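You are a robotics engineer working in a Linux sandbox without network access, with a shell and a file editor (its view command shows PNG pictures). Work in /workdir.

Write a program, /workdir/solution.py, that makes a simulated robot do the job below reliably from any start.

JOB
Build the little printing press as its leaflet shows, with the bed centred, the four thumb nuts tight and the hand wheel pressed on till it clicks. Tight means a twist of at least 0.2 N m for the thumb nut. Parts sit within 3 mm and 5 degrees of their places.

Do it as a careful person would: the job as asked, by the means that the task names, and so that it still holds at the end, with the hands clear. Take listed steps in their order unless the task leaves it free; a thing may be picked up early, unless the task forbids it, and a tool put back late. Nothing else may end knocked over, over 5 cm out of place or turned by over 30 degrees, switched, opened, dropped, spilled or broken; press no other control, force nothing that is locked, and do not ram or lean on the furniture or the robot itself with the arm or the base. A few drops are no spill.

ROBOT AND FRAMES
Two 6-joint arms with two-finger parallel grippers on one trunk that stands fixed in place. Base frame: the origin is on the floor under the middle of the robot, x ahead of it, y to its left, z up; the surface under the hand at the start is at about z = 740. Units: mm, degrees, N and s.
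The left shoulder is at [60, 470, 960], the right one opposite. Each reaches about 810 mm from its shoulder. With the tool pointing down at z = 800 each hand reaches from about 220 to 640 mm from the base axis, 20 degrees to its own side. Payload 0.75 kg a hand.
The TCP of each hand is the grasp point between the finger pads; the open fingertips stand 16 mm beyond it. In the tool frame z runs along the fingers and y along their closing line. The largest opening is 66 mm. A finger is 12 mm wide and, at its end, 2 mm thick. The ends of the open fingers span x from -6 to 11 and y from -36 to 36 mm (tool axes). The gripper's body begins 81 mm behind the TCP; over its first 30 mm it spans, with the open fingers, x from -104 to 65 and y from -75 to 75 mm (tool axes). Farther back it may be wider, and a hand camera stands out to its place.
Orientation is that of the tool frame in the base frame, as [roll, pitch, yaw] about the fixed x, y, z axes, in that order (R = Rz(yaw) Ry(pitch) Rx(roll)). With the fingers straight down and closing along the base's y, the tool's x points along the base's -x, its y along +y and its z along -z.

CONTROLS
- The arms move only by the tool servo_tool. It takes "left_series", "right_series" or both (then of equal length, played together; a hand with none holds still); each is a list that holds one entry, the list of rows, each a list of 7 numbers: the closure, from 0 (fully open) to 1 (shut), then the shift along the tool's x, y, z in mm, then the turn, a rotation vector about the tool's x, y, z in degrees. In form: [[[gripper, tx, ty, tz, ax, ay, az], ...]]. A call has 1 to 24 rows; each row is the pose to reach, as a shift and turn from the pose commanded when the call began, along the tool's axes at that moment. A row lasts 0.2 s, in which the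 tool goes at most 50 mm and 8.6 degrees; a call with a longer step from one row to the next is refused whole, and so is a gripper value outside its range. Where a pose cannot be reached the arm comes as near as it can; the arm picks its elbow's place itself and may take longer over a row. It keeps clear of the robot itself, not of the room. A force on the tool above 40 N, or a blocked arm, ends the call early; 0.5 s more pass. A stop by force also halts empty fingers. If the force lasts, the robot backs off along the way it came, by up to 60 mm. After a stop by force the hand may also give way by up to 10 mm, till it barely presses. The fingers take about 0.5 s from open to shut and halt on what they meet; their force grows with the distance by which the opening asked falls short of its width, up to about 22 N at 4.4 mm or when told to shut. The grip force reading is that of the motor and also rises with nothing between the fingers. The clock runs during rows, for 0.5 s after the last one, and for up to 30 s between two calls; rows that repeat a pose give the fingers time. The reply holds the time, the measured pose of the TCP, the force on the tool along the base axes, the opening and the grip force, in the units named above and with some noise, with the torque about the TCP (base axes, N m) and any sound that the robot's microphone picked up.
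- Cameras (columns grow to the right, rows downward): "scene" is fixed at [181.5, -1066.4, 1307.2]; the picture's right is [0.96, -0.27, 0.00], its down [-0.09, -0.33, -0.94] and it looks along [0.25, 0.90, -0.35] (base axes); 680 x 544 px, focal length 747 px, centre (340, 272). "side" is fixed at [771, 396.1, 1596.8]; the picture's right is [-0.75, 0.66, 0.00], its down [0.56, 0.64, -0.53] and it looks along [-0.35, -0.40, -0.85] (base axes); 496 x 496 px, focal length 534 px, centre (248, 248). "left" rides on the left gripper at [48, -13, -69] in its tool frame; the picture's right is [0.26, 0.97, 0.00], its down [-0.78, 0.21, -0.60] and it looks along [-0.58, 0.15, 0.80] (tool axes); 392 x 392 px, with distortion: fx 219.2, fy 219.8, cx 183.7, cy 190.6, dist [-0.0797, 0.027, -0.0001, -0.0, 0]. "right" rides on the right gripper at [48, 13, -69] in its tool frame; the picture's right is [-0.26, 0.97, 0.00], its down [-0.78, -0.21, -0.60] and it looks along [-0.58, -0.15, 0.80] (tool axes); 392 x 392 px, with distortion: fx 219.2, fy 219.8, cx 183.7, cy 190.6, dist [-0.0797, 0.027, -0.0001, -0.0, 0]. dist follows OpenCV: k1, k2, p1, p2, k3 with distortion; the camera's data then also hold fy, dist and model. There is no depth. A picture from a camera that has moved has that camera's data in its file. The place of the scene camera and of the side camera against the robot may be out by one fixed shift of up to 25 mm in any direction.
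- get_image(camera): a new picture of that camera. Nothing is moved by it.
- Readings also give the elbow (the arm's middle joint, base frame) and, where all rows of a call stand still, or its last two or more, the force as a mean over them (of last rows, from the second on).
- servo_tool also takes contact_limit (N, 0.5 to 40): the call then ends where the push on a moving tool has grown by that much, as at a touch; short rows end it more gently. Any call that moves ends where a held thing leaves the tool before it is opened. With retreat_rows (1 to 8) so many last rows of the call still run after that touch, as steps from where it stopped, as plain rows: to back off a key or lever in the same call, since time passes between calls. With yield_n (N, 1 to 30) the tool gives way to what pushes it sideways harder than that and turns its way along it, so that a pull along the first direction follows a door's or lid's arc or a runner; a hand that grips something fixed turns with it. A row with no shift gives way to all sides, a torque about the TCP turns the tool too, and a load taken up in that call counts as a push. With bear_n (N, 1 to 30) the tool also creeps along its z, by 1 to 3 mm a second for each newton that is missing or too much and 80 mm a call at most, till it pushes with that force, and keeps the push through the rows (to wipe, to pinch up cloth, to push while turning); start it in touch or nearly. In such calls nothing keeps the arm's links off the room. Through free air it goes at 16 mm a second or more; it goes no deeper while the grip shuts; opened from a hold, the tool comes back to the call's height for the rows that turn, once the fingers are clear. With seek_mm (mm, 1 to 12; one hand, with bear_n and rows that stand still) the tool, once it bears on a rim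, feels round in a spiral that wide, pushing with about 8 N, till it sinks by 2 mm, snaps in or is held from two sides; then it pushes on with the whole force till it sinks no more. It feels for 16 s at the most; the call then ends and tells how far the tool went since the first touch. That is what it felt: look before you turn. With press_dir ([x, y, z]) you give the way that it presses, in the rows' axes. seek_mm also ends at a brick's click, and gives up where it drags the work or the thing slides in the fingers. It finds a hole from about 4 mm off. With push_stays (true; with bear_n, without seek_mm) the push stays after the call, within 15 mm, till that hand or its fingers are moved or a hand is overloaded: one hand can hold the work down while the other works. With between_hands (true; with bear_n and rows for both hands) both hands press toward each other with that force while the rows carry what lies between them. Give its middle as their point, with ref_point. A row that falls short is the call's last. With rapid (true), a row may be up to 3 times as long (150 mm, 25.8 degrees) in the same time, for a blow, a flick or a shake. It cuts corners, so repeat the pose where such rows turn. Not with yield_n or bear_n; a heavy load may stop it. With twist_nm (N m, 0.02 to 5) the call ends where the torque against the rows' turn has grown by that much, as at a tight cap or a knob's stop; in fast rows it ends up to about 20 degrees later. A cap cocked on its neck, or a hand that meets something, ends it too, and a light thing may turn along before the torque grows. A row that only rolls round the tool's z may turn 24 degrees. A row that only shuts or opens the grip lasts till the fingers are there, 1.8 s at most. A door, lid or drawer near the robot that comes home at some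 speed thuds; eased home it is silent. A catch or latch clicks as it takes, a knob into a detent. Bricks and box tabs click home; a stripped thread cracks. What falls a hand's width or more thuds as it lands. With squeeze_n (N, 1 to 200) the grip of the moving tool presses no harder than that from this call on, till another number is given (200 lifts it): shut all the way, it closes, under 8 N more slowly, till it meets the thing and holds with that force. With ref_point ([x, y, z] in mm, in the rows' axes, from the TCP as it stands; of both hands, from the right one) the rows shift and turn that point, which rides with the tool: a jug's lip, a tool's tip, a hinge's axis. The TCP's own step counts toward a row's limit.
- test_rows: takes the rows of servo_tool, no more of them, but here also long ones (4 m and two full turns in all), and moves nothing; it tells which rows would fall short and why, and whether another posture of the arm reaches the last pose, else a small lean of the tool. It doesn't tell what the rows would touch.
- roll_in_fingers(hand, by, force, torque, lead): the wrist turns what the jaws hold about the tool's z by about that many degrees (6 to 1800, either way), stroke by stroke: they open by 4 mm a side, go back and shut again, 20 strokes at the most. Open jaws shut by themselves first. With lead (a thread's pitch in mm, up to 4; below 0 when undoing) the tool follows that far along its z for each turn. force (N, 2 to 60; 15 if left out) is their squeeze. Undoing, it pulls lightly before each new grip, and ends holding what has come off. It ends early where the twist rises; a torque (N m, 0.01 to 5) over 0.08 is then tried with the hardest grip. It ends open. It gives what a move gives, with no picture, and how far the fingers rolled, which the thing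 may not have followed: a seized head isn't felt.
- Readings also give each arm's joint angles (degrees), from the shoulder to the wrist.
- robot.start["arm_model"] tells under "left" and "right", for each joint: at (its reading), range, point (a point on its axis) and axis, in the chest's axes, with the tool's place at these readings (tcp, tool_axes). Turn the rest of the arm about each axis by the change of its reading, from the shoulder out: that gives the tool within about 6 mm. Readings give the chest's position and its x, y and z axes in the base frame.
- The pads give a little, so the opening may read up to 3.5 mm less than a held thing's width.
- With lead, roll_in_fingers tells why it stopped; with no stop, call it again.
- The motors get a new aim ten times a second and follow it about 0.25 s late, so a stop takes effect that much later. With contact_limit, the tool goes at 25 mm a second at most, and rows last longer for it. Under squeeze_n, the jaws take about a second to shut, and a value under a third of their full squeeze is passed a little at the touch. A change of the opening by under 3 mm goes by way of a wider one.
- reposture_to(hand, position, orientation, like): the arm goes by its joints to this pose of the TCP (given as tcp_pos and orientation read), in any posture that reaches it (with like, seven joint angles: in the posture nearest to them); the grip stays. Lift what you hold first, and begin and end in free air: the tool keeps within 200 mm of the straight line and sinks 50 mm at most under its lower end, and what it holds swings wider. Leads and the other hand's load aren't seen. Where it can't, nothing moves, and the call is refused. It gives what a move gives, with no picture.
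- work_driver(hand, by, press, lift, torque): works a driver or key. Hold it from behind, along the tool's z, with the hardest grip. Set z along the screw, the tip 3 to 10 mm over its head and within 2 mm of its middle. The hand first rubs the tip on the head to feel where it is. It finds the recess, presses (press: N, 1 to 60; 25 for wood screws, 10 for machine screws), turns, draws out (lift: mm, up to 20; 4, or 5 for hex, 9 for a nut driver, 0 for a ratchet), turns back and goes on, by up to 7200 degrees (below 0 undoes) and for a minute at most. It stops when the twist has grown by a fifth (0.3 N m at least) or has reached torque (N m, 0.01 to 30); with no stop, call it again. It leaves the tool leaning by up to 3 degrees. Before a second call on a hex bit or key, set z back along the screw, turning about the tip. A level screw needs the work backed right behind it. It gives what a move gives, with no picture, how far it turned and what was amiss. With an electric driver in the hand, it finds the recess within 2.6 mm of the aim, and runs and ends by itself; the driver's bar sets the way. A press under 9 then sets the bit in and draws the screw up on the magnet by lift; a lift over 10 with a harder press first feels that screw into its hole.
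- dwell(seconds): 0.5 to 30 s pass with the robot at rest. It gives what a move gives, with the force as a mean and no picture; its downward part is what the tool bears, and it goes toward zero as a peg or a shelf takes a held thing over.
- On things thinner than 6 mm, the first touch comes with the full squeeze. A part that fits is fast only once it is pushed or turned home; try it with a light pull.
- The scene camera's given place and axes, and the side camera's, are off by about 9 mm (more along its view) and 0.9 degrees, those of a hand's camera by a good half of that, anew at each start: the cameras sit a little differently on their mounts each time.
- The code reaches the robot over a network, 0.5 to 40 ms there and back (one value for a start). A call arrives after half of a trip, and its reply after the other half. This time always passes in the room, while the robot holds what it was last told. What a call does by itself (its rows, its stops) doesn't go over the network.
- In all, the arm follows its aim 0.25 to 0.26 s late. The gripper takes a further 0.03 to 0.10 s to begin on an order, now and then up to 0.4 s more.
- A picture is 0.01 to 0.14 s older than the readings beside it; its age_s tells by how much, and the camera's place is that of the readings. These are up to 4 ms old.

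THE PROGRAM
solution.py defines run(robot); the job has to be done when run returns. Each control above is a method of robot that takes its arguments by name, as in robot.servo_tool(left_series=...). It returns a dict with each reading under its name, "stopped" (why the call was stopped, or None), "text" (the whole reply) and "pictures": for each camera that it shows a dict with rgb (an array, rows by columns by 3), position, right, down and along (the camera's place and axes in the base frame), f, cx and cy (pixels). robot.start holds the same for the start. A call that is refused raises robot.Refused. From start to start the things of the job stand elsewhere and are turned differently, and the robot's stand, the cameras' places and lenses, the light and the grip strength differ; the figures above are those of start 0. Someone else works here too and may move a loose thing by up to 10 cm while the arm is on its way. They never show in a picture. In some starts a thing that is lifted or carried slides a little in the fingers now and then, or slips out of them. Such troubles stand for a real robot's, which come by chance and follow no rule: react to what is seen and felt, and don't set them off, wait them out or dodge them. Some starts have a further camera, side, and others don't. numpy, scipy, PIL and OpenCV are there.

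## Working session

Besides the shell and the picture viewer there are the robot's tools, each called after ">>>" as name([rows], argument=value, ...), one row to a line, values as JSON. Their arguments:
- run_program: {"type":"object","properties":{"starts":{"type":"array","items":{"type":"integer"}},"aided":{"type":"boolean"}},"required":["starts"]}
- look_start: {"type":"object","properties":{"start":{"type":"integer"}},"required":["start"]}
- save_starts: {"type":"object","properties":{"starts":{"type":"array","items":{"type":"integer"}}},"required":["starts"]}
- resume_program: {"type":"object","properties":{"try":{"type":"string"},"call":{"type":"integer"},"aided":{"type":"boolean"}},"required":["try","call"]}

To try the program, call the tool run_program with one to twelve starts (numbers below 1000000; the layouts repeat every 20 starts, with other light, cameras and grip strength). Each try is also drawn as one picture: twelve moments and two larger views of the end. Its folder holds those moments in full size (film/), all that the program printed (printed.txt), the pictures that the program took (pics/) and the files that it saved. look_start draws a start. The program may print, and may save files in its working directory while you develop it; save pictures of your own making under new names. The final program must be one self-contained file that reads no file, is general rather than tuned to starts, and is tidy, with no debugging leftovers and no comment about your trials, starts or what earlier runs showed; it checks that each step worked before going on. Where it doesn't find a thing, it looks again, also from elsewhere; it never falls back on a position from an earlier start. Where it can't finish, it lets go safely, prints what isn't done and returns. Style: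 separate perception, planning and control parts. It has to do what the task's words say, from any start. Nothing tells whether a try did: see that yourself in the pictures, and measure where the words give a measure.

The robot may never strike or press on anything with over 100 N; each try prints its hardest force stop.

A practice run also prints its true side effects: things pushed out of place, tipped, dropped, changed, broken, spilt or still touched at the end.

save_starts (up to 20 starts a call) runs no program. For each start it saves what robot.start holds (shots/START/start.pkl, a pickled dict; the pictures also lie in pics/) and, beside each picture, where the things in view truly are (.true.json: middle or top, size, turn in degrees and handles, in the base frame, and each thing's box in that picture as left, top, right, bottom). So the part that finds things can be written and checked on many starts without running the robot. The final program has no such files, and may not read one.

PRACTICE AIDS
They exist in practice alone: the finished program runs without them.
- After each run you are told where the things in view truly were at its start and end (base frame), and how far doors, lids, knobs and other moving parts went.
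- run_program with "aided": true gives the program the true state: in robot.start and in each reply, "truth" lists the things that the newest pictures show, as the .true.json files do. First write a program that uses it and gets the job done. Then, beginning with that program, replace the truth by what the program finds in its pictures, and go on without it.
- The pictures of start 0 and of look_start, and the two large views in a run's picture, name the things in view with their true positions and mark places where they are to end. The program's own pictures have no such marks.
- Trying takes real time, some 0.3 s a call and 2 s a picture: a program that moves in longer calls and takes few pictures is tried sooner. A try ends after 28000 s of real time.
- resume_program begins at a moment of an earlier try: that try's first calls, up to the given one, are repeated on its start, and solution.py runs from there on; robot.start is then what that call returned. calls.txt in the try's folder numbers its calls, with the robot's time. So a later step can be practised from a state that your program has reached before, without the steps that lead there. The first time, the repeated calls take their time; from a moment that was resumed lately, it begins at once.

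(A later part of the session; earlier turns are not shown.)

```bash
cd /workdir && cat src/a_core.py
```

```text
"""Builds the little printing press with two arms and their hand cameras.

The file has four parts: geometry and the kit's drawings, perception (a filter that fits the drawings to
the pictures and calibrates the arms as it goes), planning (reach, clearance, free places) and control
(moves, grasps and the leaflet's steps). Lengths are in mm, angles in degrees, poses are 4 x 4 matrices.
"""
import collections
import functools
import itertools

import cv2
import numpy as np
from scipy.spatial import ConvexHull
from scipy.spatial.transform import Rotation

HANDS = ("left", "right")
TABLE = 740.0
RAD = np.pi / 180
AXES = np.eye(3)
X, Y, Z = AXES


class Trouble(Exception):
    """A step did not work out."""


# ======================================================================================================
# Geometry
# ======================================================================================================

def rot(vector):
    return cv2.Rodrigues(np.asarray(vector, float) * RAD)[0]


def rotvec(matrix):
    return Rotation.from_matrix(matrix[:3, :3]).as_rotvec(degrees=True)


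def pose(position=(0, 0, 0), axes=AXES):
    result = np.eye(4)
    result[:3, :3], result[:3, 3] = axes, position
    return result


def inverse(frame):
    return pose(-frame[:3, :3].T @ frame[:3, 3], frame[:3, :3].T)


def apply(frame, points):
    return np.asarray(points, float) @ frame[:3, :3].T + frame[:3, 3]


def nudged(frame, step):
    """The frame shifted and turned by a six-vector along its own axes."""
    return frame @ pose(step[:3], rot(step[3:]))


def offset(start, end):
    """The six-vector that nudges start onto end."""
    between = inverse(start) @ end
    return np.r_[between[:3, 3], rotvec(between)]


def shifted(frame, shift):
    return pose(frame[:3, 3] + shift, frame[:3, :3])


def carried(inner):
    """Maps a small nudge of a frame to the nudge of a frame that rides in it at the pose inner."""
    back = inner[:3, :3].T
    result = np.zeros((6, 6))
    result[:3, :3] = result[3:, 3:] = back
    result[:3, 3:] = back @ np.cross(AXES, inner[:3, 3]).T * RAD
    return result


def unit(vectors):
    return vectors / (np.linalg.norm(vectors, axis=-1, keepdims=True) + 1e-12)


def heading(vector):
    return np.degrees(np.arctan2(vector[1], vector[0]))


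def wrapped(angle, period=360):
    return (angle + period / 2) % period - period / 2


def read_pose(reply, hand):
    axes = Rotation.from_euler("xyz", reply[hand + "_orientation"], degrees=True).as_matrix()
    return pose(reply[hand + "_tcp_pos"], axes)


def downward(yaw=0.0, pitch=0.0, roll=0.0):
    """Tool axes with the fingers down; pitch swings their tips forward, away from the camera."""
    return rot(Z * yaw) @ rot(X * roll) @ rot(Y * -pitch) @ np.diag([-1.0, 1, -1])


class Solid:
    """A convex body, kept as its corners and its face planes."""

    def __init__(self, corners):
        self.corners = np.array(corners, float)
        self.planes = np.unique(ConvexHull(self.corners).equations.round(6), axis=0)

    def distance(self, points):
        return (points @ self.planes[:, :3].T + self.planes[:, 3]).max(-1)

    def blocks(self, eye, points, margin):
        """Whether the body, grown by margin, stands between the eye and each point."""
        height = self.planes[:, :3] @ eye + self.planes[:, 3] - margin
        slope = (points - eye) @ self.planes[:, :3].T
        slope[np.abs(slope) < 1e-9] = 1e-9
        reach = -height / slope
        return np.where(slope < 0, reach, 0).max(1).clip(0) < np.where(slope > 0, reach, 1).min(1).clip(None, 1)


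class Body:
    """Several solids, for quick clearance checks."""

    def __init__(self, solids):
        self.corners, self.planes = np.vstack([s.corners for s in solids]), np.vstack([s.planes for s in solids])
        self.firsts = np.cumsum([0] + [len(solid.planes) for solid in solids[:-1]])

    def distance(self, points):
        return np.maximum.reduceat(self.planes[:, :3] @ points.T + self.planes[:, 3:], self.firsts).min()


def cuboid(low, high):
    return Solid(list(itertools.product(*zip(low, high))))


PALE = ("white", "cream")       # colours that show on top faces only: in shade they look like the table


class Shape:
    """A drawing of a thing: its solids, its sharp edges and its round sides, sampled every few mm."""

    def __init__(self, colour, step=2.5):
        self.colour, self.step, self.solids = colour, step, []
        self.edges = np.zeros((0, 13))     # point, tangent, the two faces' normals, trust
        self.sides = np.zeros((0, 8))      # point on the axis, axis, radius, trust

    def line(self, start, end, face, other, trust=1.0):
        start, end = np.array(start, float), np.array(end, float)
        length = np.linalg.norm(end - start)
        along = (end - start) / length
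        margin = min(1.5, length / 2)
        rows = [[*(start + s * along), *along, *face, *other, trust]
                for s in np.linspace(margin, length - margin, max(1, int(length / self.step)))]
        self.edges = np.vstack([self.edges, rows])

    def box(self, low, high, without=None):
        middle, half, first = np.add(low, high) / 2, np.subtract(high, low) / 2, len(self.edges)
        for i, a, b in itertools.product(range(3), (-1, 1), (-1, 1)):
            along, face, other = AXES[i], a * AXES[i - 1], b * AXES[i - 2]
            centre = middle + (face + other) * half
            self.line(centre - along * half, centre + along * half, face, other, 0.4 if (face + other)[2] < 0 else 1)
        if without:
            self.edges = self.edges[[i < first or not without(*e[:3]) for i, e in enumerate(self.edges)]]
        self.solids.append(cuboid(low, high))
        return self

    def ring(self, centre, axis, radius, face, rim, trust=1.0):
        """A circle on a face: the rim of a cylinder, or the mouth of a hole."""
        count = max(14, int(8 * radius / self.step))
        spokes = self.spokes(axis, count)
        normal = np.tile(face * AXES[axis], (count, 1))
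        self.edges = np.vstack([self.edges, np.c_[centre + radius * spokes, np.cross(AXES[axis], spokes), normal,
                                                  spokes if rim else normal, np.full(count, trust)]])
        return self

    def cylinder(self, centre, axis, radius, low, high, trust=1.0, rims=(1, 1)):
        centre, along = np.array(centre, float), AXES[axis]
        for share, level, face in zip(rims, (low, high), (-1, 1)):
            if share:
                self.ring(centre + level * along, axis, radius, face, True, trust * share)
        levels = np.linspace(low + 1.5, high - 1.5, max(1, int((high - low) / self.step)))
        self.sides = np.vstack([self.sides, [[*(centre + s * along), *along, radius, trust] for s in levels]])
        self.solids.append(Solid([centre + s * along + radius * u for s in (low, high) for u in self.spokes(axis, 16)]))
        return self

    @staticmethod
    def spokes(axis, count):
        angles = np.linspace(0, 2 * np.pi, count, endpoint=False)[:, None]
        return np.cos(angles) * AXES[axis - 2] + np.sin(angles) * AXES[axis - 1]

    def body(self):
        return Body(self.solids)

    def skeleton(self):
        """Points spread over the surface, for clearance checks."""
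        rounds = [self.sides[::2, :3] + self.sides[::2, 6:7] * np.cross(self.sides[::2, 3:6], s * u)
                  for u in AXES for s in (-1, 1)]
        return np.vstack([self.edges[::2, :3], *(solid.corners for solid in self.solids), *rounds])

    def outline(self, eye):
        """Rows of point, tangent, outward direction, trust and whether the colour may end there, seen from the eye."""
        e = self.edges
        view = unit(eye - e[:, :3])
        first, second = (e[:, 6:9] * view).sum(1), (e[:, 9:12] * view).sum(1)
        silhouette = np.minimum(first, second) < 0.025
        brim = (np.abs(e[:, 8] - e[:, 11]) > 0.99) & (self.colour in PALE)
        outward = e[:, 6:9] + e[:, 9:12]
        outward[brim & ~silhouette, 2] = 0
        rows = [np.c_[e[:, :6], outward, e[:, 12], silhouette | brim][np.maximum(first, second) > 0.025]]
        centre, axis, radius = self.sides[:, :3], self.sides[:, 3:6], self.sides[:, 6:7]
        view = eye - centre
        view -= axis * (view * axis).sum(1, keepdims=True)
        lean = np.minimum(radius / (np.linalg.norm(view, axis=1, keepdims=True) + 1e-9), 0.99)
        for sign in (-1, 1):
            normal = lean * unit(view) + sign * np.sqrt(1 - lean ** 2) * np.cross(axis, unit(view))
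            rows.append(np.c_[centre + radius * normal, axis, normal, self.sides[:, 7], np.ones(len(centre))])
        return np.vstack(rows)


# ======================================================================================================
# The kit, as drawn in its leaflet, and the gripper
# ======================================================================================================

PLATE, THREAD_END, STUD_TOP, STUD_X, STUD_Y, REST_Y = 15.0, 105.0, 122.0, 60.0, 28.0, 58.0
STUDS = [(sx * STUD_X, sy * STUD_Y) for sx in (-1, 1) for sy in (-1, 1)]
AXLE_END, AXLE_COLLAR, HUB_FACE = 112.0, 98.0, 12.0


def draw_block(colour, height, groove_up, groove_down):
    top = height / 2
    shape = Shape(colour).box((-9.9, -39.9, -top), (9.9, 39.9, top),
                              lambda x, y, z: abs(y) < 7.5 and (groove_up if z > 0 else groove_down))
    for side in (-1, 1):
        shape.ring((0, side * STUD_Y, top), 2, 4.4, 1, False, 1 if colour == "black" else 2.5)
        if groove_up:
            shape.line((-10, side * 5.6, top), (10, side * 5.6, top), Z, Z, 0.4)
    return shape


def draw_rest():
    shape = Shape("grey").box((-9.9, -35.9, -23), (9.9, 35.9, 17), lambda x, y, z: z > 15 and abs(y) > 30)
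    for low, high in ((-35.9, -32), (32, 35.9)):
        shape.box((-9.9, low, 17), (9.9, high, 23), lambda x, y, z: z < 17.1)
    return shape


def draw_base():
    shape = Shape("green", 4).box((-80, -80, 3), (80, 80, PLATE - 1.6))
    for x, y in STUDS:
        shape.cylinder((x, y, 0), 2, 3.95, PLATE, STUD_TOP - 1, 0.3, (0, 0))
    return shape


def draw_roller(colour, trust, long_end):
    shape = Shape(colour).cylinder((0, 0, 0), 1, 15.9, -29.8, 29.8, trust)
    shape.cylinder((0, 0, 0), 1, 9, -46.3, 46.3, 0.2).cylinder((0, 0, 0), 1, 5, -70.5, 70.5, 0.15, (1, not long_end))
    if long_end:
        shape.cylinder((0, 0, 0), 1, 6, 73, AXLE_COLLAR, 0.15)
        shape.cylinder((0, 0, 0), 1, 4.5, AXLE_COLLAR, AXLE_END - 0.5, 0.15, (0, 1))
    return shape


def draw_wheel():
    shape = Shape("yellow").cylinder((0, 0, 0), 1, 27.1, -6, 6, 0.5)
    return shape.cylinder((0, 0, 0), 1, 10, -HUB_FACE, -6, 1, (1, 0)).ring((0, -HUB_FACE, 0), 1, 4.5, -1, False)


# Every loose part has its origin in its middle, z up and y along its length or axle.
SHAPES = {
    "base": draw_base(),
    "saddle": draw_block("black", 24, True, False),
    "spacer": draw_block("white", 45, True, True),
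    "clamp": draw_block("red", 22, False, True),
    "rest": draw_rest(),
    "bed": Shape("cream", 3).box((-29, -80, -5.6), (29, 80, 5.6)),
    "nut": Shape("yellow").cylinder((0, 0, 0), 2, 13.05, -7.25, 7.25, 1, (0.3, 1)).ring((0, 0, 7.25), 2, 3.9, 1, False),
    "black roller": draw_roller("black", 1, False),
    "silver roller": draw_roller("steel", 0.5, True),
    "wheel": draw_wheel(),
}
COUNTS = {"base": 1, "saddle": 2, "spacer": 2, "clamp": 2, "rest": 2, "bed": 1, "nut": 4,
          "black roller": 1, "silver roller": 1, "wheel": 1}
STANDING = {"base": 0, "saddle": 12, "spacer": 22.5, "clamp": 11, "rest": 23, "bed": 5.6, "nut": 7.25,
            "black roller": 21.3, "silver roller": 21.3, "wheel": 33}
LYING = {"black roller": 16, "silver roller": 16, "wheel": 27.5}        # off their stands
ROUND = tuple(LYING)

TIP = np.array([3.0, 0.0, 16.0])        # middle of the fingertips' ends, in the tool frame
OPENING = 66.0


@functools.lru_cache(64)
def finger_solids(width):
    blade = [(x, y, z) for z, xs, ys in ((16, (-1.9, 8), (0, 1.8)), (-25, (-16.7, 16.2), (4.1, 19.7)),
                                         (-48, (-25, 21), (6.4, 25))) for x in xs for y in ys]
    knuckle = [(x, y, z) for z, xs in ((-40, (-23, 19)), (-52, (-28, 29)), (-64, (-28, 29)), (-85, (-24, 26)))
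               for x in xs for y in (6, 25)]
    return [Solid((np.array(piece) + width / 2 * Y) * (1, side, 1)) for piece in (blade, knuckle) for side in (-1, 1)]


def finger_outline(width):
    """Points on the fingers' silhouettes, their tangents, and directions that lead off the finger."""
    lines = (((7.97, 1.74, 16), (16.2, 19.7, -25), (1, 0, 0), np.linspace(0.08, 0.95, 14)),
             ((7.97, 0, 16), (-1.9, 0, 16), (0, -1, 1), np.linspace(0.25, 0.75, 5)),
             ((-1.9, 0, 16), (-23.84, 6.09, -45), (-0.2, -1, 0), np.linspace(0.08, 0.95, 20)))
    rows = np.array([[*(np.add(a, s * np.subtract(b, a)) + width / 2 * Y), *unit(np.subtract(b, a)), *out, 1, 1]
                     for a, b, out, shares in lines for s in shares])
    return np.vstack([rows, rows * np.r_[np.tile((1, -1, 1), 3), 1, 1]])


class Linkage:
    """An arm's kinematics, with the errors by which the true arm differs from its readings."""

    JOINTS = [0, 1, 3, 4, 5, 6]
    OFFSETS, SAG, SHOULDER, LENGTHS, PLAY, MOUNT = (slice(0, 6), slice(6, 9), slice(9, 15), slice(15, 17),
                                                    slice(17, 23), slice(23, 29))
    SPREAD = np.array([0.7, 0.7, 0.7, 1.5, 2.5, 2.5, 0.3, 0.3, 0.3, 3, 3, 3, 0.2, 0.2, 0, 1, 1,
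                       0.04, 0.04, 0.05, 0.08, 0.08, 0.08, 5, 5, 5, 0.35, 0.35, 0.35])
    SIZE = len(SPREAD)

    def __init__(self, start, hand):
        model = start["arm_model"][hand]
        chest = pose(start["chest position"], np.array(start["chest axes"]).T)
        self.home = np.array(model["at"])[self.JOINTS]
        self.limits = np.array(model["range"])[self.JOINTS]
        self.points = apply(chest, np.array(model["point"])[self.JOINTS])
        self.axes = unit(np.array(model["axis"])[self.JOINTS]) @ chest[:3, :3].T
        self.tool = chest @ pose(model["tcp"], Rotation.from_matrix(np.array(model["tool_axes"]).T).as_matrix())
        self.shoulder = self.points[1]
        self.wrist = apply(inverse(self.tool), self.points[4])
        self.hand, self.errors = hand, np.zeros(self.SIZE)
        self.read(start)

    def read(self, reply):
        """Takes the joint angles, refined by the tool's finer reading, and the opening from a reply."""
        rough = np.array(reply[self.hand + "_joint angles"])[self.JOINTS]
        fine = self.solve(read_pose(reply, self.hand), rough, true=False)
        self.angles, self.width = rough if fine is None else fine, reply[self.hand + "_gripper_width"]

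    def links(self, angles, errors=None):
        """The tool's pose, and the joints' points and axes."""
        frame, points, axes = np.eye(4), [], []
        if errors is not None:
            frame = nudged(pose(self.shoulder), errors[self.SHOULDER]) @ pose(-self.shoulder)
        for i, (point, axis, turn) in enumerate(zip(self.points, self.axes, angles - self.home)):
            if errors is not None and i in (2, 3):
                frame = frame @ pose(unit(point - self.points[i - 1]) * errors[self.LENGTHS][i - 2])
            points.append(frame[:3, :3] @ point + frame[:3, 3])
            axes.append(frame[:3, :3] @ axis)
            turned = rot(axis * turn)
            frame = frame @ pose(point - turned @ point, turned)
        return frame @ self.tool, np.array(points), np.array(axes)

    def true_tool(self, angles, errors=None):
        errors = self.errors if errors is None else errors
        tool, points, axes = self.links(angles)
        bent = angles + errors[self.OFFSETS] + errors[self.PLAY]
        for sag, joint, arm, usual in zip(errors[self.SAG], (1, 2, 4), (500, 350, 200), (1, 1, 0)):
            lever = (points[4] + tool[:3, 3]) / 2 - points[joint]
            bent[joint] += sag * (2 * (lever[0] * axes[joint, 1] - lever[1] * axes[joint, 0]) / arm - 2 * usual)
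        return self.links(bent, errors)[0]

    def jacobian(self, angles):
        """The tool's shift and turn, in base axes, for a degree of each joint."""
        tool, points, axes = self.links(angles)
        return np.vstack([np.cross(axes, tool[:3, 3] - points).T * RAD, axes.T])

    def solve(self, target, angles, true=True):
        """The joint readings near the given ones that bring the tool to the target, or None."""
        angles = np.array(angles, float)
        for _ in range(30):
            tool = self.true_tool(angles) if true else self.links(angles)[0]
            miss = np.r_[target[:3, 3] - tool[:3, 3], rotvec(target[:3, :3] @ tool[:3, :3].T)]
            if np.abs(miss).max() < 0.003:
                return angles
            step = np.linalg.lstsq(self.jacobian(angles), miss, rcond=1e-6)[0]
            angles += step * min(1, 25 / np.abs(step).max())
            angles[2] = max(angles[2], 14)
        return None

    def stretch(self, tool):
        """How far the wrist is from the shoulder with the tool at this pose."""
        return np.linalg.norm(apply(tool, self.wrist) - self.shoulder)

    def sensitivity(self, angles):
        """The nudge of the true tool for a unit of each error."""
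        tool = self.true_tool(angles)
        result = np.zeros((6, self.SIZE))
        for i in range(self.PLAY.start):
            result[:, i] = offset(tool, self.true_tool(angles, self.errors + 0.01 * np.eye(self.SIZE)[i])) / 0.01
        result[:, self.PLAY] = result[:, self.OFFSETS]
        return result
```

```bash
cd /workdir && cat src/b_vision.py
```

```text
# ======================================================================================================
# Perception: one picture
# ======================================================================================================

# Colours against the table's, as means and spreads of log brightness, warmth (red against blue) and tint.
PALETTE = {
    "table": ((0, 0, 0), (0.14, 0.03, 0.014)),
    "shade": ((-0.5, 0.03, 0), (0.35, 0.05, 0.025)),
    "cream": ((0.1, -0.01, -0.036), (0.18, 0.035, 0.014)),
    "white": ((0.42, -0.14, -0.027), (0.18, 0.045, 0.02)),
    "grey": ((-0.25, -0.22, -0.04), (0.26, 0.055, 0.025)),
    "black": ((-1.05, -0.19, -0.03), (0.36, 0.075, 0.04)),
    "brown": ((-0.72, -0.13, 0.075), (0.22, 0.055, 0.035)),
    "green": ((-0.6, -0.14, -0.4), (0.35, 0.08, 0.12)),
    "red": ((-0.55, -0.12, 0.82), (0.4, 0.09, 0.22)),
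    "yellow": ((-0.5, 0.75, -0.14), (0.4, 0.22, 0.09)),
}
TONES = np.array([[1 / 3, 1 / 3, 1 / 3], [0, 1, -1], [1, -1.4, 0.4]], np.float32)
CONTRASTS = np.array([[1 / 3, 1 / 3, 1 / 3], [0, 0.8, -0.8], [1, -1.4, 0.4]], np.float32)


def blurred(image, sigma):
    return cv2.GaussianBlur(image, (0, 0), sigma)


def sample(image, places):
    places = places.astype(np.float32)
    return cv2.remap(image, places[..., 0], places[..., 1], cv2.INTER_LINEAR, borderMode=cv2.BORDER_REPLICATE)


class View:
    """A hand camera's picture, and the fitting of drawings to it. Poses here are in the camera's frame."""

    def __init__(self, picture):
        self.rgb = picture["rgb"].astype(np.float32)
        self.size = self.rgb.shape[0]
        self.focal, self.centre = np.array([picture["f"], picture["fy"]]), np.array([picture["cx"], picture["cy"]])
        self.bend = picture["dist"][:2]
        self.contrasts = blurred(self.rgb, 0.7) @ CONTRASTS.T
        self.colours, self.ridges = {}, {}
        self.random = np.random.default_rng(0)

    def pixels(self, points):
        flat = points[..., :2] / np.maximum(points[..., 2:], 1)
        square = np.minimum((flat ** 2).sum(-1, keepdims=True), 3)
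        return self.centre + self.focal * flat * (1 + square * (self.bend[0] + square * self.bend[1]))

    def rays(self, pixels):
        rays = np.concatenate([(pixels - self.centre) / self.focal, np.ones_like(pixels[..., :1])], -1)
        for _ in range(4):
            rays[..., :2] += (pixels - self.pixels(rays)) / self.focal
        return rays

    def ground(self, camera, level):
        """Where the rays through every fourth pixel meet a level plane."""
        rays = self.rays(np.stack(np.meshgrid(*[np.arange(1.5, self.size, 4)] * 2), -1)) @ camera[:3, :3].T
        return camera[:3, 3] + rays * (camera[2, 3] - level) / np.maximum(-rays[..., 2:], 1e-3)

    def shows(self, points):
        pixels = self.pixels(points)
        return (points[:, 2] > 10) & (pixels > 4).all(1) & (pixels < (self.size - 5, self.size - 18)).all(1)

    def classify(self, table):
        """Works out how likely each pixel has each colour, given the grid's cells that should show bare table."""
        tones = np.log(blurred(self.rgb, 1.0) + 8) @ TONES.T
        coarse = cv2.resize(tones, table.shape, interpolation=cv2.INTER_AREA)
        usual = local = np.median(coarse[table] if table.sum() > 50 else coarse.reshape(-1, 3), 0)
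        for spreads in ((0.5, 0.06, 0.025), (0.2, 0.05, 0.015)):
            weight = table * np.exp(-0.5 * (((coarse - local) / spreads) ** 2).sum(-1))
            local = (blurred(coarse * weight[..., None], 9) + 0.003 * usual) / (blurred(weight, 9)[..., None] + 0.003)
        self.tones = tones - cv2.resize(local.astype(np.float32), tones.shape[:2])
        odds = {name: (1 + (((self.tones - np.float32(mean)) / np.float32(spread)) ** 2).sum(-1) / 8) ** -5.5
                / np.float32(np.prod(spread)) for name, (mean, spread) in PALETTE.items()}
        total = sum(odds.values()) + 0.05
        self.colours = {(name, 0): value / total for name, value in odds.items()}
        self.colours["steel", 0] = self.colours["white", 0] + self.colours["grey", 0]
        self.colours["dark", 0] = np.maximum(-self.tones[..., 0] / 0.9, -self.tones[..., 1] / 0.16).clip(0, 1)

    def colour(self, name, blur):
        if (name, blur) not in self.colours:
            self.colours[name, blur] = blurred(self.colours[name, 0], blur)
        return self.colours[name, blur]

    def trace(self, rows, frame):
        """Each outline point's pixel, outward normal, length per mm, and motion for a nudge of the frame."""
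        points = apply(frame, rows[:, :3])
        pixels = self.pixels(points)
        slopes = np.stack([(self.pixels(points + 0.01 * axis) - pixels) * 100 for axis in frame[:3, :3].T], -1)
        along, outward = np.einsum("nij,nj->ni", slopes, rows[:, 3:6]), np.einsum("nij,nj->ni", slopes, rows[:, 6:9])
        normals = unit(along)[:, ::-1] * (1, -1)
        normals *= np.where((normals * outward).sum(1, keepdims=True) < 0, -1, 1)
        motion = np.concatenate([slopes, np.cross(rows[:, None, :3], slopes) * RAD], -1)
        return pixels, normals, np.linalg.norm(along, axis=1), motion

    def match(self, colour, pixels, normals, weights, blur):
        """How well outlines (one in each row of pixels) have the colour inside and not outside, up to 1."""
        image, depth = self.colour(colour, blur), (0.8 + blur) * normals
        return (sample(image, pixels - depth) - sample(image, pixels + depth)).clip(-1, 1) @ (weights / weights.sum())

    def creases(self, blur):
        """How near each pixel is to a clear edge, for six directions across it: six pictures, one under the other."""
        if blur not in self.ridges:
            if blur == 1:
                slopes = [cv2.Sobel(self.contrasts, -1, dx, 1 - dx) / (4 * self.contrasts[..., :1] + 60) for dx in (1, 0)]
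                sizes = [np.linalg.norm(np.cos(a) * slopes[0] + np.sin(a) * slopes[1], axis=2)
                         for a in np.float32(np.arange(6) * np.pi / 6)]
                tops = cv2.dilate(np.max(sizes, 0), np.ones((5, 5)))
                self.ridges[1] = np.vstack([size ** 2 / (size ** 2 + 0.5 * tops ** 2 + 0.05 ** 2) * 1.5 for size in sizes])
            else:
                self.ridges[blur] = blurred(self.creases(1), 0.8 * blur) * blur ** 0.6
        return self.ridges[blur]

    def agreement(self, rows, colour, pixels, normals, lengths, blur):
        """How well outlines (one in each row of pixels) lie on edges and round their colour."""
        weights, rim = lengths * rows[:, 9], (rows[:, 10] > 0) & (rows[:, 9] > 0.35)
        score = self.match(colour, pixels[:, rim], normals[rim], weights[rim], blur) if rim.any() else 0
        if blur <= 4:
            sheets = np.round(np.arctan2(normals[:, 1], normals[:, 0]) * 6 / np.pi) % 6
            places = pixels.clip(0, self.size - 1) + np.outer(sheets, (0, self.size))
            score = 0.15 * blur * score + sample(self.creases(blur), places) @ (weights / weights.sum())
        return score

    def search(self, rows, colour, frame, cov):
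        """The nudge, among those that cov allows, that lays the outline best on the picture."""
        rows = rows[::len(rows) // 130 + 1]
        if len(rows) < 10:
            return np.zeros(6)
        pixels, normals, lengths, motion = self.trace(rows, frame)
        values, vectors = np.linalg.eigh(cov)
        root = vectors * np.sqrt(values.clip(0))
        _, sizes, ways = np.linalg.svd(motion.reshape(-1, 6) @ root / np.sqrt(len(rows)), full_matrices=False)
        root, sizes = root @ ways[sizes > 0.5].T, sizes[sizes > 0.5]
        best = np.zeros((1, len(sizes)))
        for blur, stride in ((8, 12), (4, 6), (2, 3), (2, 2), (1, 1.5), (1, 0.7)):
            if len(sizes) and stride < max(sizes[0] * 1.3, 1):
                spread = np.minimum(1.3, (1e3 if len(best) == 1 else stride) / sizes)
                count = min(200 * len(sizes), 700) // len(best)
                draws = np.repeat(best, count, 0) + self.random.normal(size=(count * len(best), len(sizes))) * spread
                draws = np.vstack([np.zeros(len(sizes)), best, draws])
                moved = pixels + (draws @ (motion @ root).reshape(-1, len(sizes)).T).reshape(len(draws), -1, 2)
                score = self.agreement(rows, colour, moved, normals, lengths, blur) - 0.003 * (draws ** 2).sum(1)
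                best = draws[np.argsort(-score)[:8]]
        return root @ best[0]

    def edges(self, pixels, normals, reach):
        """How far along each normal the nearest clear edge lies, and its contrast."""
        steps = np.arange(-reach - 1, reach + 1.01, 0.5)
        places = pixels[:, None] + steps[:, None] * normals[:, None]
        profile = sum(sample(self.contrasts, places + k * normals[:, None, ::-1] * (1, -1)) for k in (-1, 0, 1)) / 3
        slope, steps = np.linalg.norm(profile[:, 2:] - profile[:, :-2], axis=2), steps[2:-2]
        before, here, after = slope[:, :-2], slope[:, 1:-1], slope[:, 2:]
        peaks = here * (here >= before) * (here > after)
        chosen = np.arange(len(pixels)), np.argmax(peaks * np.exp(-0.5 * (steps / reach) ** 2), 1)
        fine = 0.25 * (before - after)[chosen] / np.minimum((before - 2 * here + after)[chosen], -1e-6)
        return steps[chosen[1]] + fine.clip(-0.5, 0.5), peaks[chosen] / (profile[..., 0].mean(1) + 15)

    def fit(self, visible, colour, frame, cov, spacing=2.5):
        """Fits the outline that visible(frame) gives, starting from the frame and within cov."""
        rows, _ = visible(frame)
        step = self.search(rows, colour, frame, cov)
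        rows, share = visible(nudged(frame, step))
        if np.linalg.norm(step[3:]) > 4:
            step += self.search(rows, colour, nudged(frame, step), cov / 4)
            rows, share = visible(nudged(frame, step))
        if len(rows) < 12:
            return None
        faint = 0.012 if colour == "cream" else 0.025
        for reach in (4, 3, 2.5, 2, 2):
            pixels, normals, lengths, motion = self.trace(rows, nudged(frame, step))
            gaps, contrast = self.edges(pixels, normals, reach)
            slopes = np.einsum("ni,nij->nj", normals, motion)
            worth = rows[:, 9] * np.minimum(lengths * spacing / 4, 1.5)
            weights = worth * (contrast / faint / 4 - 0.2).clip(0, 1) / (1 + (gaps * 4 / reach) ** 2) / 0.35 ** 2
            info, pull = slopes.T @ (slopes * weights[:, None]), slopes.T @ (weights * (gaps + slopes @ step))
            step = cov @ np.linalg.solve(np.eye(6) + info @ cov, pull)
        rim = worth * rows[:, 10] + 1e-9
        support = rim @ ((np.abs(gaps) < 1.1) & (contrast > faint)) / rim.sum()
        likeness = max(self.match(colour, pixels[None], normals, rim * (rows[:, 9] > 0.35) + 1e-9, blur)[0] for blur in (1, 2))
        bias = 0.08 + 0.0008 * np.linalg.norm(apply(frame, rows[:, :3].mean(0)))
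        radius = max(rows[:, :3].std(0).max() * 1.7, 8)
        temper = np.eye(6) + info * np.repeat([bias, bias / radius / RAD], 3) ** 2
        return Fit(nudged(frame, step), np.linalg.solve(temper, info), np.linalg.solve(temper, pull - info @ step),
                   support, likeness, share, 4 * rim.sum())


class Fit(collections.namedtuple("Fit", "frame info rest support likeness share length")):
    """A fitted outline: info and rest are the normal equations for a further nudge of its frame. Support is the
    part of it that lies on edges, likeness how well its colour ends there, share how much shows (length pixels)."""

    def pull(self, expected):
        return self.rest + self.info @ offset(expected, self.frame)

    def convincing(self, margin=0.0):
        return self.support > 0.58 + margin and self.likeness > 0.2 + margin / 2


# ======================================================================================================
# Perception: the scene
# ======================================================================================================

WORK_LOW, WORK_HIGH = np.array([150.0, -370]), np.array([715.0, 520])
ORDER = ("base", "clamp", "spacer", "saddle", "rest", "wheel", "black roller", "nut", "bed", "silver roller")


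def spreads(*values):
    return np.diag(np.square(values, dtype=float))


def on_table(places, beyond=0):
    return (places[..., :2] > WORK_LOW - beyond).all(-1) & (places[..., :2] < WORK_HIGH + beyond).all(-1)


def camera_pose(picture):
    axes = np.array([picture[name] for name in ("right", "down", "along")]).T
    return pose(picture["position"], Rotation.from_matrix(axes).as_matrix())


class Thing:
    """A part, with its pose in whatever holds it: the table (None), the base, or a hand (by its name)."""

    def __init__(self, kind, slot):
        self.kind, self.shape, self.slot = kind, SHAPES[kind], slot
        self.holder, self.local = None, np.eye(4)
        self.fit = None         # in the newest picture
        self.lost = False

    def __repr__(self):
        return self.kind


class Scene:
    """A Kalman filter over the poses of all things and the errors of both arms."""

    def __init__(self, start):
        self.linkages = {hand: Linkage(start, hand) for hand in HANDS}
        self.slots = {hand: np.arange(Linkage.SIZE) + i * Linkage.SIZE for i, hand in enumerate(HANDS)}
        self.mounts, self.looked, self.bends = {}, {}, {}
        for hand in HANDS:
            self.mounts[hand] = inverse(read_pose(start, hand)) @ camera_pose(start["pictures"][hand])
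            self.looked[hand] = self.linkages[hand].angles
        self.cov = spreads(*np.tile(Linkage.SPREAD, 2))
        self.things = []
        self.finger_looks = dict.fromkeys(HANDS, 0)

    def find(self, kind):
        return [thing for thing in self.things if thing.kind == kind]

    def present(self):
        """The things whose place is known."""
        return [thing for thing in self.things if not thing.lost and not getattr(thing.holder, "lost", False)]

    def frame(self, item):
        """Where a thing, a hand's tool or the room (None) is."""
        if item is None:
            return np.eye(4)
        if item in HANDS:
            return self.linkages[item].true_tool(self.linkages[item].angles)
        return self.frame(item.holder) @ item.local

    def mount(self, hand):
        return nudged(self.mounts[hand], self.linkages[hand].errors[Linkage.MOUNT])

    def camera(self, hand):
        return self.frame(hand) @ self.mount(hand)

    def gain(self, item):
        """The nudge of an item's frame for a change of the filter's state."""
        gain = np.zeros((6, len(self.cov)))
        if item in HANDS:
            if item not in self.bends or self.bends[item][0] is not self.linkages[item].angles:
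                self.bends[item] = self.linkages[item].angles, self.linkages[item].sensitivity(self.linkages[item].angles)
            gain[:, self.slots[item]] = self.bends[item][1]
        elif item is not None:
            gain = carried(item.local) @ self.gain(item.holder)
            gain[:, item.slot] += np.eye(6)
        return gain

    def camera_gain(self, hand, seen):
        """The nudge of a frame that rides with the camera at the pose seen."""
        gain = carried(self.mount(hand)) @ self.gain(hand)
        gain[:, self.slots[hand][Linkage.MOUNT]] += np.eye(6)
        return carried(seen) @ gain

    def update(self, gain, info, pull):
        across = self.cov @ gain.T
        weight = across @ np.linalg.inv(np.eye(6) + info @ gain @ across)
        change = weight @ pull
        self.cov -= weight @ info @ across.T
        self.cov = (self.cov + self.cov.T) / 2
        for hand in HANDS:
            self.linkages[hand].errors += change[self.slots[hand]]
        for thing in self.things:
            thing.local = nudged(thing.local, change[thing.slot])

    def loosen(self, thing, cov):
        self.cov[np.ix_(thing.slot, thing.slot)] += cov

    def put(self, thing, holder, local, cov):
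        """Forgets what was known of a thing's pose and sets it anew."""
        thing.holder, thing.local, thing.lost = holder, local, False
        self.cov[thing.slot], self.cov[:, thing.slot] = 0, 0
        self.loosen(thing, cov)

    def hand_over(self, thing, holder):
        """Keeps a thing where it is and lets it ride with another holder from now on."""
        local = inverse(self.frame(holder)) @ self.frame(thing)
        change = np.eye(len(self.cov))
        change[thing.slot] = self.gain(thing) - carried(local) @ self.gain(holder)
        self.cov = change @ self.cov @ change.T
        thing.holder, thing.local = holder, local

    def add(self, kind):
        thing = Thing(kind, np.arange(6) + len(self.cov))
        self.cov = np.pad(self.cov, (0, 6))
        self.things.append(thing)
        return thing

    def observe(self, hand, picture, doubted=None):
        """Takes in a picture. doubted maps things to what their covariance may have grown by."""
        linkage = self.linkages[hand]
        linkage.angles = linkage.solve(camera_pose(picture) @ inverse(self.mounts[hand]), linkage.angles, true=False)
        self.forget_play(hand)
        view, doubted = View(picture), doubted or {}
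        view.classify(self.bare_table(view, hand))
        if self.finger_looks[hand] < 4 and self.linkages[hand].width > 30 and all(thing.holder != hand for thing in self.things):
            self.fit_fingers(view, hand)
        for thing in self.things:
            thing.fit = None
        for thing in sorted(self.things, key=lambda t: (t.holder != hand, t in doubted, ORDER.index(t.kind))):
            self.track(view, hand, thing, doubted.get(thing))
        self.discover(view, hand)
        return view

    def forget_play(self, hand):
        """The part of the arm's error that changes with its posture fades as it moves."""
        kept = np.exp(-np.linalg.norm(self.linkages[hand].angles - self.looked[hand]) / 25)
        slots = self.slots[hand][Linkage.PLAY]
        self.cov[slots] *= kept
        self.cov[:, slots] *= kept
        self.cov[slots, slots] += (1 - kept ** 2) * Linkage.SPREAD[Linkage.PLAY] ** 2
        self.linkages[hand].errors[Linkage.PLAY] *= kept
        self.looked[hand] = self.linkages[hand].angles

    def fit_fingers(self, view, hand):
        rows = finger_outline(self.linkages[hand].width)

        def visible(frame):
            return rows[view.shows(apply(frame, rows[:, :3]))], 1.0

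        seen = inverse(self.mount(hand))
        gain = self.gain(hand) - self.camera_gain(hand, seen)
        fit = view.fit(visible, "dark", seen, gain @ self.cov @ gain.T + spreads(0.3, 0.3, 0.3, 0, 0, 0))
        if fit and fit.support > 0.72:
            self.update(gain, fit.info / 2, fit.pull(seen) / 2)
            self.finger_looks[hand] += 1

    def screens(self, hand, besides=None):
        """What can stand in the camera's way: solids, the way into their frame, and a safety margin."""
        camera = self.camera(hand)
        return [(finger_solids(self.linkages[hand].width), self.mount(hand), 1.2)] + [
            (thing.shape.solids, inverse(self.frame(thing)) @ camera, 0.8)
            for thing in self.present() if thing is not besides]

    def bare_table(self, view, hand, beyond=0):
        """The cells of the picture's grid that look at the table and at no known thing."""
        camera = self.camera(hand)
        places = view.ground(camera, TABLE)
        points = apply(inverse(camera), places.reshape(-1, 3))
        bare = on_table(places, beyond).ravel() & view.shows(points)
        bare[bare] = ~hidden(points[bare], self.screens(hand), 2)
        return bare.reshape(places.shape[:2])

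    def visibility(self, view, shape, screens):
        def visible(frame):
            rows = shape.outline(inverse(frame)[:3, 3])
            rows = rows[~hidden(apply(frame, rows[:, :3]), [(shape.solids, inverse(frame), -0.4)])]
            points = apply(frame, rows[:, :3])
            shown = view.shows(points)
            shown[shown] = ~hidden(points[shown], screens)
            return rows[shown], rows[shown, 9].sum() / (rows[:, 9].sum() + 1e-9)
        return visible

    def track(self, view, hand, thing, doubt):
        seen = inverse(self.camera(hand)) @ self.frame(thing)
        distance = np.linalg.norm(seen[:3, 3])
        if thing not in self.present() or distance > 520 or not view.shows(apply(seen, thing.shape.edges[:, :3])).any():
            return
        gain = self.gain(thing) - self.camera_gain(hand, seen)
        expected = gain @ self.cov @ gain.T
        if doubt is None and thing.holder is None:
            doubt = spreads(2, 2, 0, 0, 0, 2)
        visible = self.visibility(view, thing.shape, self.screens(hand, thing))
        fit = view.fit(visible, thing.shape.colour, seen, 1.5 * expected + (0 if doubt is None else doubt),
                       thing.shape.step)
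        if fit is None or fit.length < 25:
            return
        if not fit.convincing():
            plain = fit.share > 0.7 or thing.kind == "base" and fit.length > 200
            thing.lost = thing.holder is None and plain and distance < 380 and not fit.convincing(-0.1)
            return
        pull = fit.pull(seen)
        surprise = pull @ np.linalg.lstsq(fit.info + fit.info @ expected @ fit.info, pull, rcond=1e-9)[0]
        if surprise > 25:
            if doubt is None or fit.share < 0.4:
                return
            self.loosen(thing, doubt * 4)
        self.update(gain, fit.info, pull)
        thing.fit = fit

    def discover(self, view, hand):
        """Looks for the things that are not known or not where they were."""
        if "base" in self.missing():
            self.seek_base(view, hand)
        for kinds in (["wheel"], ORDER[1:]):
            kinds = [kind for kind in kinds if kind in self.missing()]
            if not kinds:
                continue
            camera, screens = self.camera(hand), self.screens(hand)
            bare = cv2.resize(self.bare_table(view, hand, 30).astype(np.float32), (view.size,) * 2)
            found = [(kind, self.examine(view, camera, screens, kind, place))
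                     for kind in kinds for place in self.patches(view, camera, bare, kind)]
            for kind, fit in sorted((f for f in found if f[1]), key=lambda f: -f[1].support - f[1].likeness):
                self.adopt(hand, kind, fit)

    def missing(self):
        return [kind for kind in ORDER if sum(not thing.lost for thing in self.find(kind)) < COUNTS[kind]]

    def seek_base(self, view, hand):
        """Lays the base's square over the picture's green, as seen from above, and fits it from there."""
        camera, shape, trials = self.camera(hand), SHAPES["base"], []
        places = view.ground(camera, TABLE + PLATE)
        votes = 2 * view.colour("green", 1) - view.colour("table", 1) - view.colour("shade", 1)
        votes = cv2.resize(votes, places.shape[:2], interpolation=cv2.INTER_AREA)[on_table(places)]
        before = next((heading(base.local[:3, 0]) for base in self.find("base")), -90)
        for axes in (rot(Z * (before + turn)) for turn in range(-44, 45, 4)):
            sums = np.histogram2d(*(places[on_table(places)] @ axes)[:, :2].T, np.arange(-902, 902, 4), weights=votes)[0]
            sums = cv2.boxFilter(sums, -1, (41, 41), normalize=False)
            cell = np.argwhere(sums > sums.max() - 0.5).mean(0)
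            trials.append((sums.max(), pose(axes @ (*(4 * cell - 900), TABLE), axes)))
        score, frame = max(trials, key=lambda trial: trial[0])
        fit = score > 150 and view.fit(self.visibility(view, shape, self.screens(hand)), shape.colour,
                                       inverse(camera) @ frame, spreads(6, 6, 3, 2, 2, 4), shape.step)
        if fit and fit.convincing(0.14) and np.linalg.eigvalsh(fit.info[np.ix_((0, 1, 5), (0, 1, 5))])[0] > 1:
            self.adopt(hand, "base", fit)

    @staticmethod
    def patches(view, camera, bare, kind):
        """Places on the table where the picture has much of a kind's colour."""
        shape = SHAPES[kind]
        image = blurred(view.colour(shape.colour, 1) * bare, 12 if kind == "bed" else 4)
        peaks = np.argwhere((image >= cv2.dilate(image, np.ones((21, 21)))) & (image > 0.3))
        places = []
        for row, column in sorted(peaks, key=lambda p: -image[p[0], p[1]])[:6]:
            ray = camera[:3, :3] @ view.rays(np.array([[column, row]], float))[0]
            height = TABLE + STANDING[kind] + 0.5 * shape.solids[0].corners[:, 2].max()
            place = camera[:3, 3] + ray * (height - camera[2, 3]) / min(ray[2], -1e-3)
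            if np.linalg.norm(place - camera[:3, 3]) < 470 and all(np.linalg.norm(place - p) > 20 for p in places):
                places.append(place)
        return places

    def examine(self, view, camera, screens, kind, place):
        """Tries a kind of thing in all turns near a place; returns its fit if it is convincing."""
        shape, trials = SHAPES[kind], []
        visible = self.visibility(view, shape, screens)
        span = np.ptp(shape.solids[0].corners, axis=0) * 0.4 + 4
        shifts = np.array(list(itertools.product(np.linspace(-1, 1, 11), np.linspace(-1, 1, 15), [0]))) * span
        for yaw in TURNS[kind]:
            seen = inverse(camera) @ pose((*place[:2], TABLE + STANDING[kind]), rot(Z * yaw))
            rows = shape.outline(inverse(seen)[:3, 3])
            rows = rows[(rows[:, 10] > 0) & (rows[:, 9] > 0.35)]
            rows = rows[::len(rows) // 50 + 1]
            _, normals, lengths, _ = view.trace(rows, seen)
            scores = view.match(shape.colour, view.pixels(apply(seen, rows[:, :3] + shifts[:, None])), normals,
                                lengths * rows[:, 9], 2)
            trials.append((scores.max(), seen @ pose(shifts[scores.argmax()])))
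        score, seen = max(trials, key=lambda trial: trial[0])
        if score < 0.12:
            return None
        fit = view.fit(visible, shape.colour, seen, spreads(3, 3, 3, 2, 2, 0.1 if kind == "nut" else 5), shape.step)
        return fit if fit and fit.share > 0.7 and fit.convincing(0.14) else None

    def adopt(self, hand, kind, fit):
        camera = self.camera(hand)
        frame = camera @ fit.frame
        ray = frame[:3, 3] - camera[:3, 3]
        frame = pose(frame[:3, 3] + ray * (TABLE + STANDING[kind] - frame[2, 3]) / ray[2], rot(Z * heading(frame[:3, 0])))
        others = self.present()
        core = apply(frame, 0.6 * SHAPES[kind].solids[0].corners * (1, 1, 0.1) * np.array([1, 0.5, 0])[:, None, None])
        if not on_table(frame[:3, 3]) or kind not in self.missing() or any(
                thing.shape.solids[0].distance(apply(inverse(self.frame(thing)), core)).min() < 2 for thing in others):
            return
        lost = [thing for thing in self.find(kind) if thing.lost]
        thing = min(lost, key=lambda t: np.linalg.norm(t.local[:3, 3] - frame[:3, 3])) if lost else self.add(kind)
        lie = 1.5 if kind in ROUND else 0.2
        self.put(thing, None, frame, spreads(40, 40, lie, lie, lie, 20))
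        seen = inverse(camera) @ frame
        self.update(self.gain(thing) - self.camera_gain(hand, seen), fit.info, fit.pull(seen))
        thing.fit = fit


# The turns in which a kind is looked for: its symmetry leaves no others, or its stand holds it along y.
TURNS = {kind: range(-180, 0, 12) for kind in ("saddle", "spacer", "clamp", "rest", "bed")}
TURNS.update({"nut": [0], "wheel": (165, 180, 195),
              "black roller": range(135, 226, 15), "silver roller": range(135, 226, 15)})


def hidden(points, screens, extra=0.0):
    """Which points, in the camera's frame, lie behind any of the screens."""
    result = np.zeros(len(points), bool)
    for solids, way, margin in screens:
        inner = apply(way, points)
        for solid in solids:
            result |= solid.blocks(way[:3, 3], inner, margin + extra)
    return result
```

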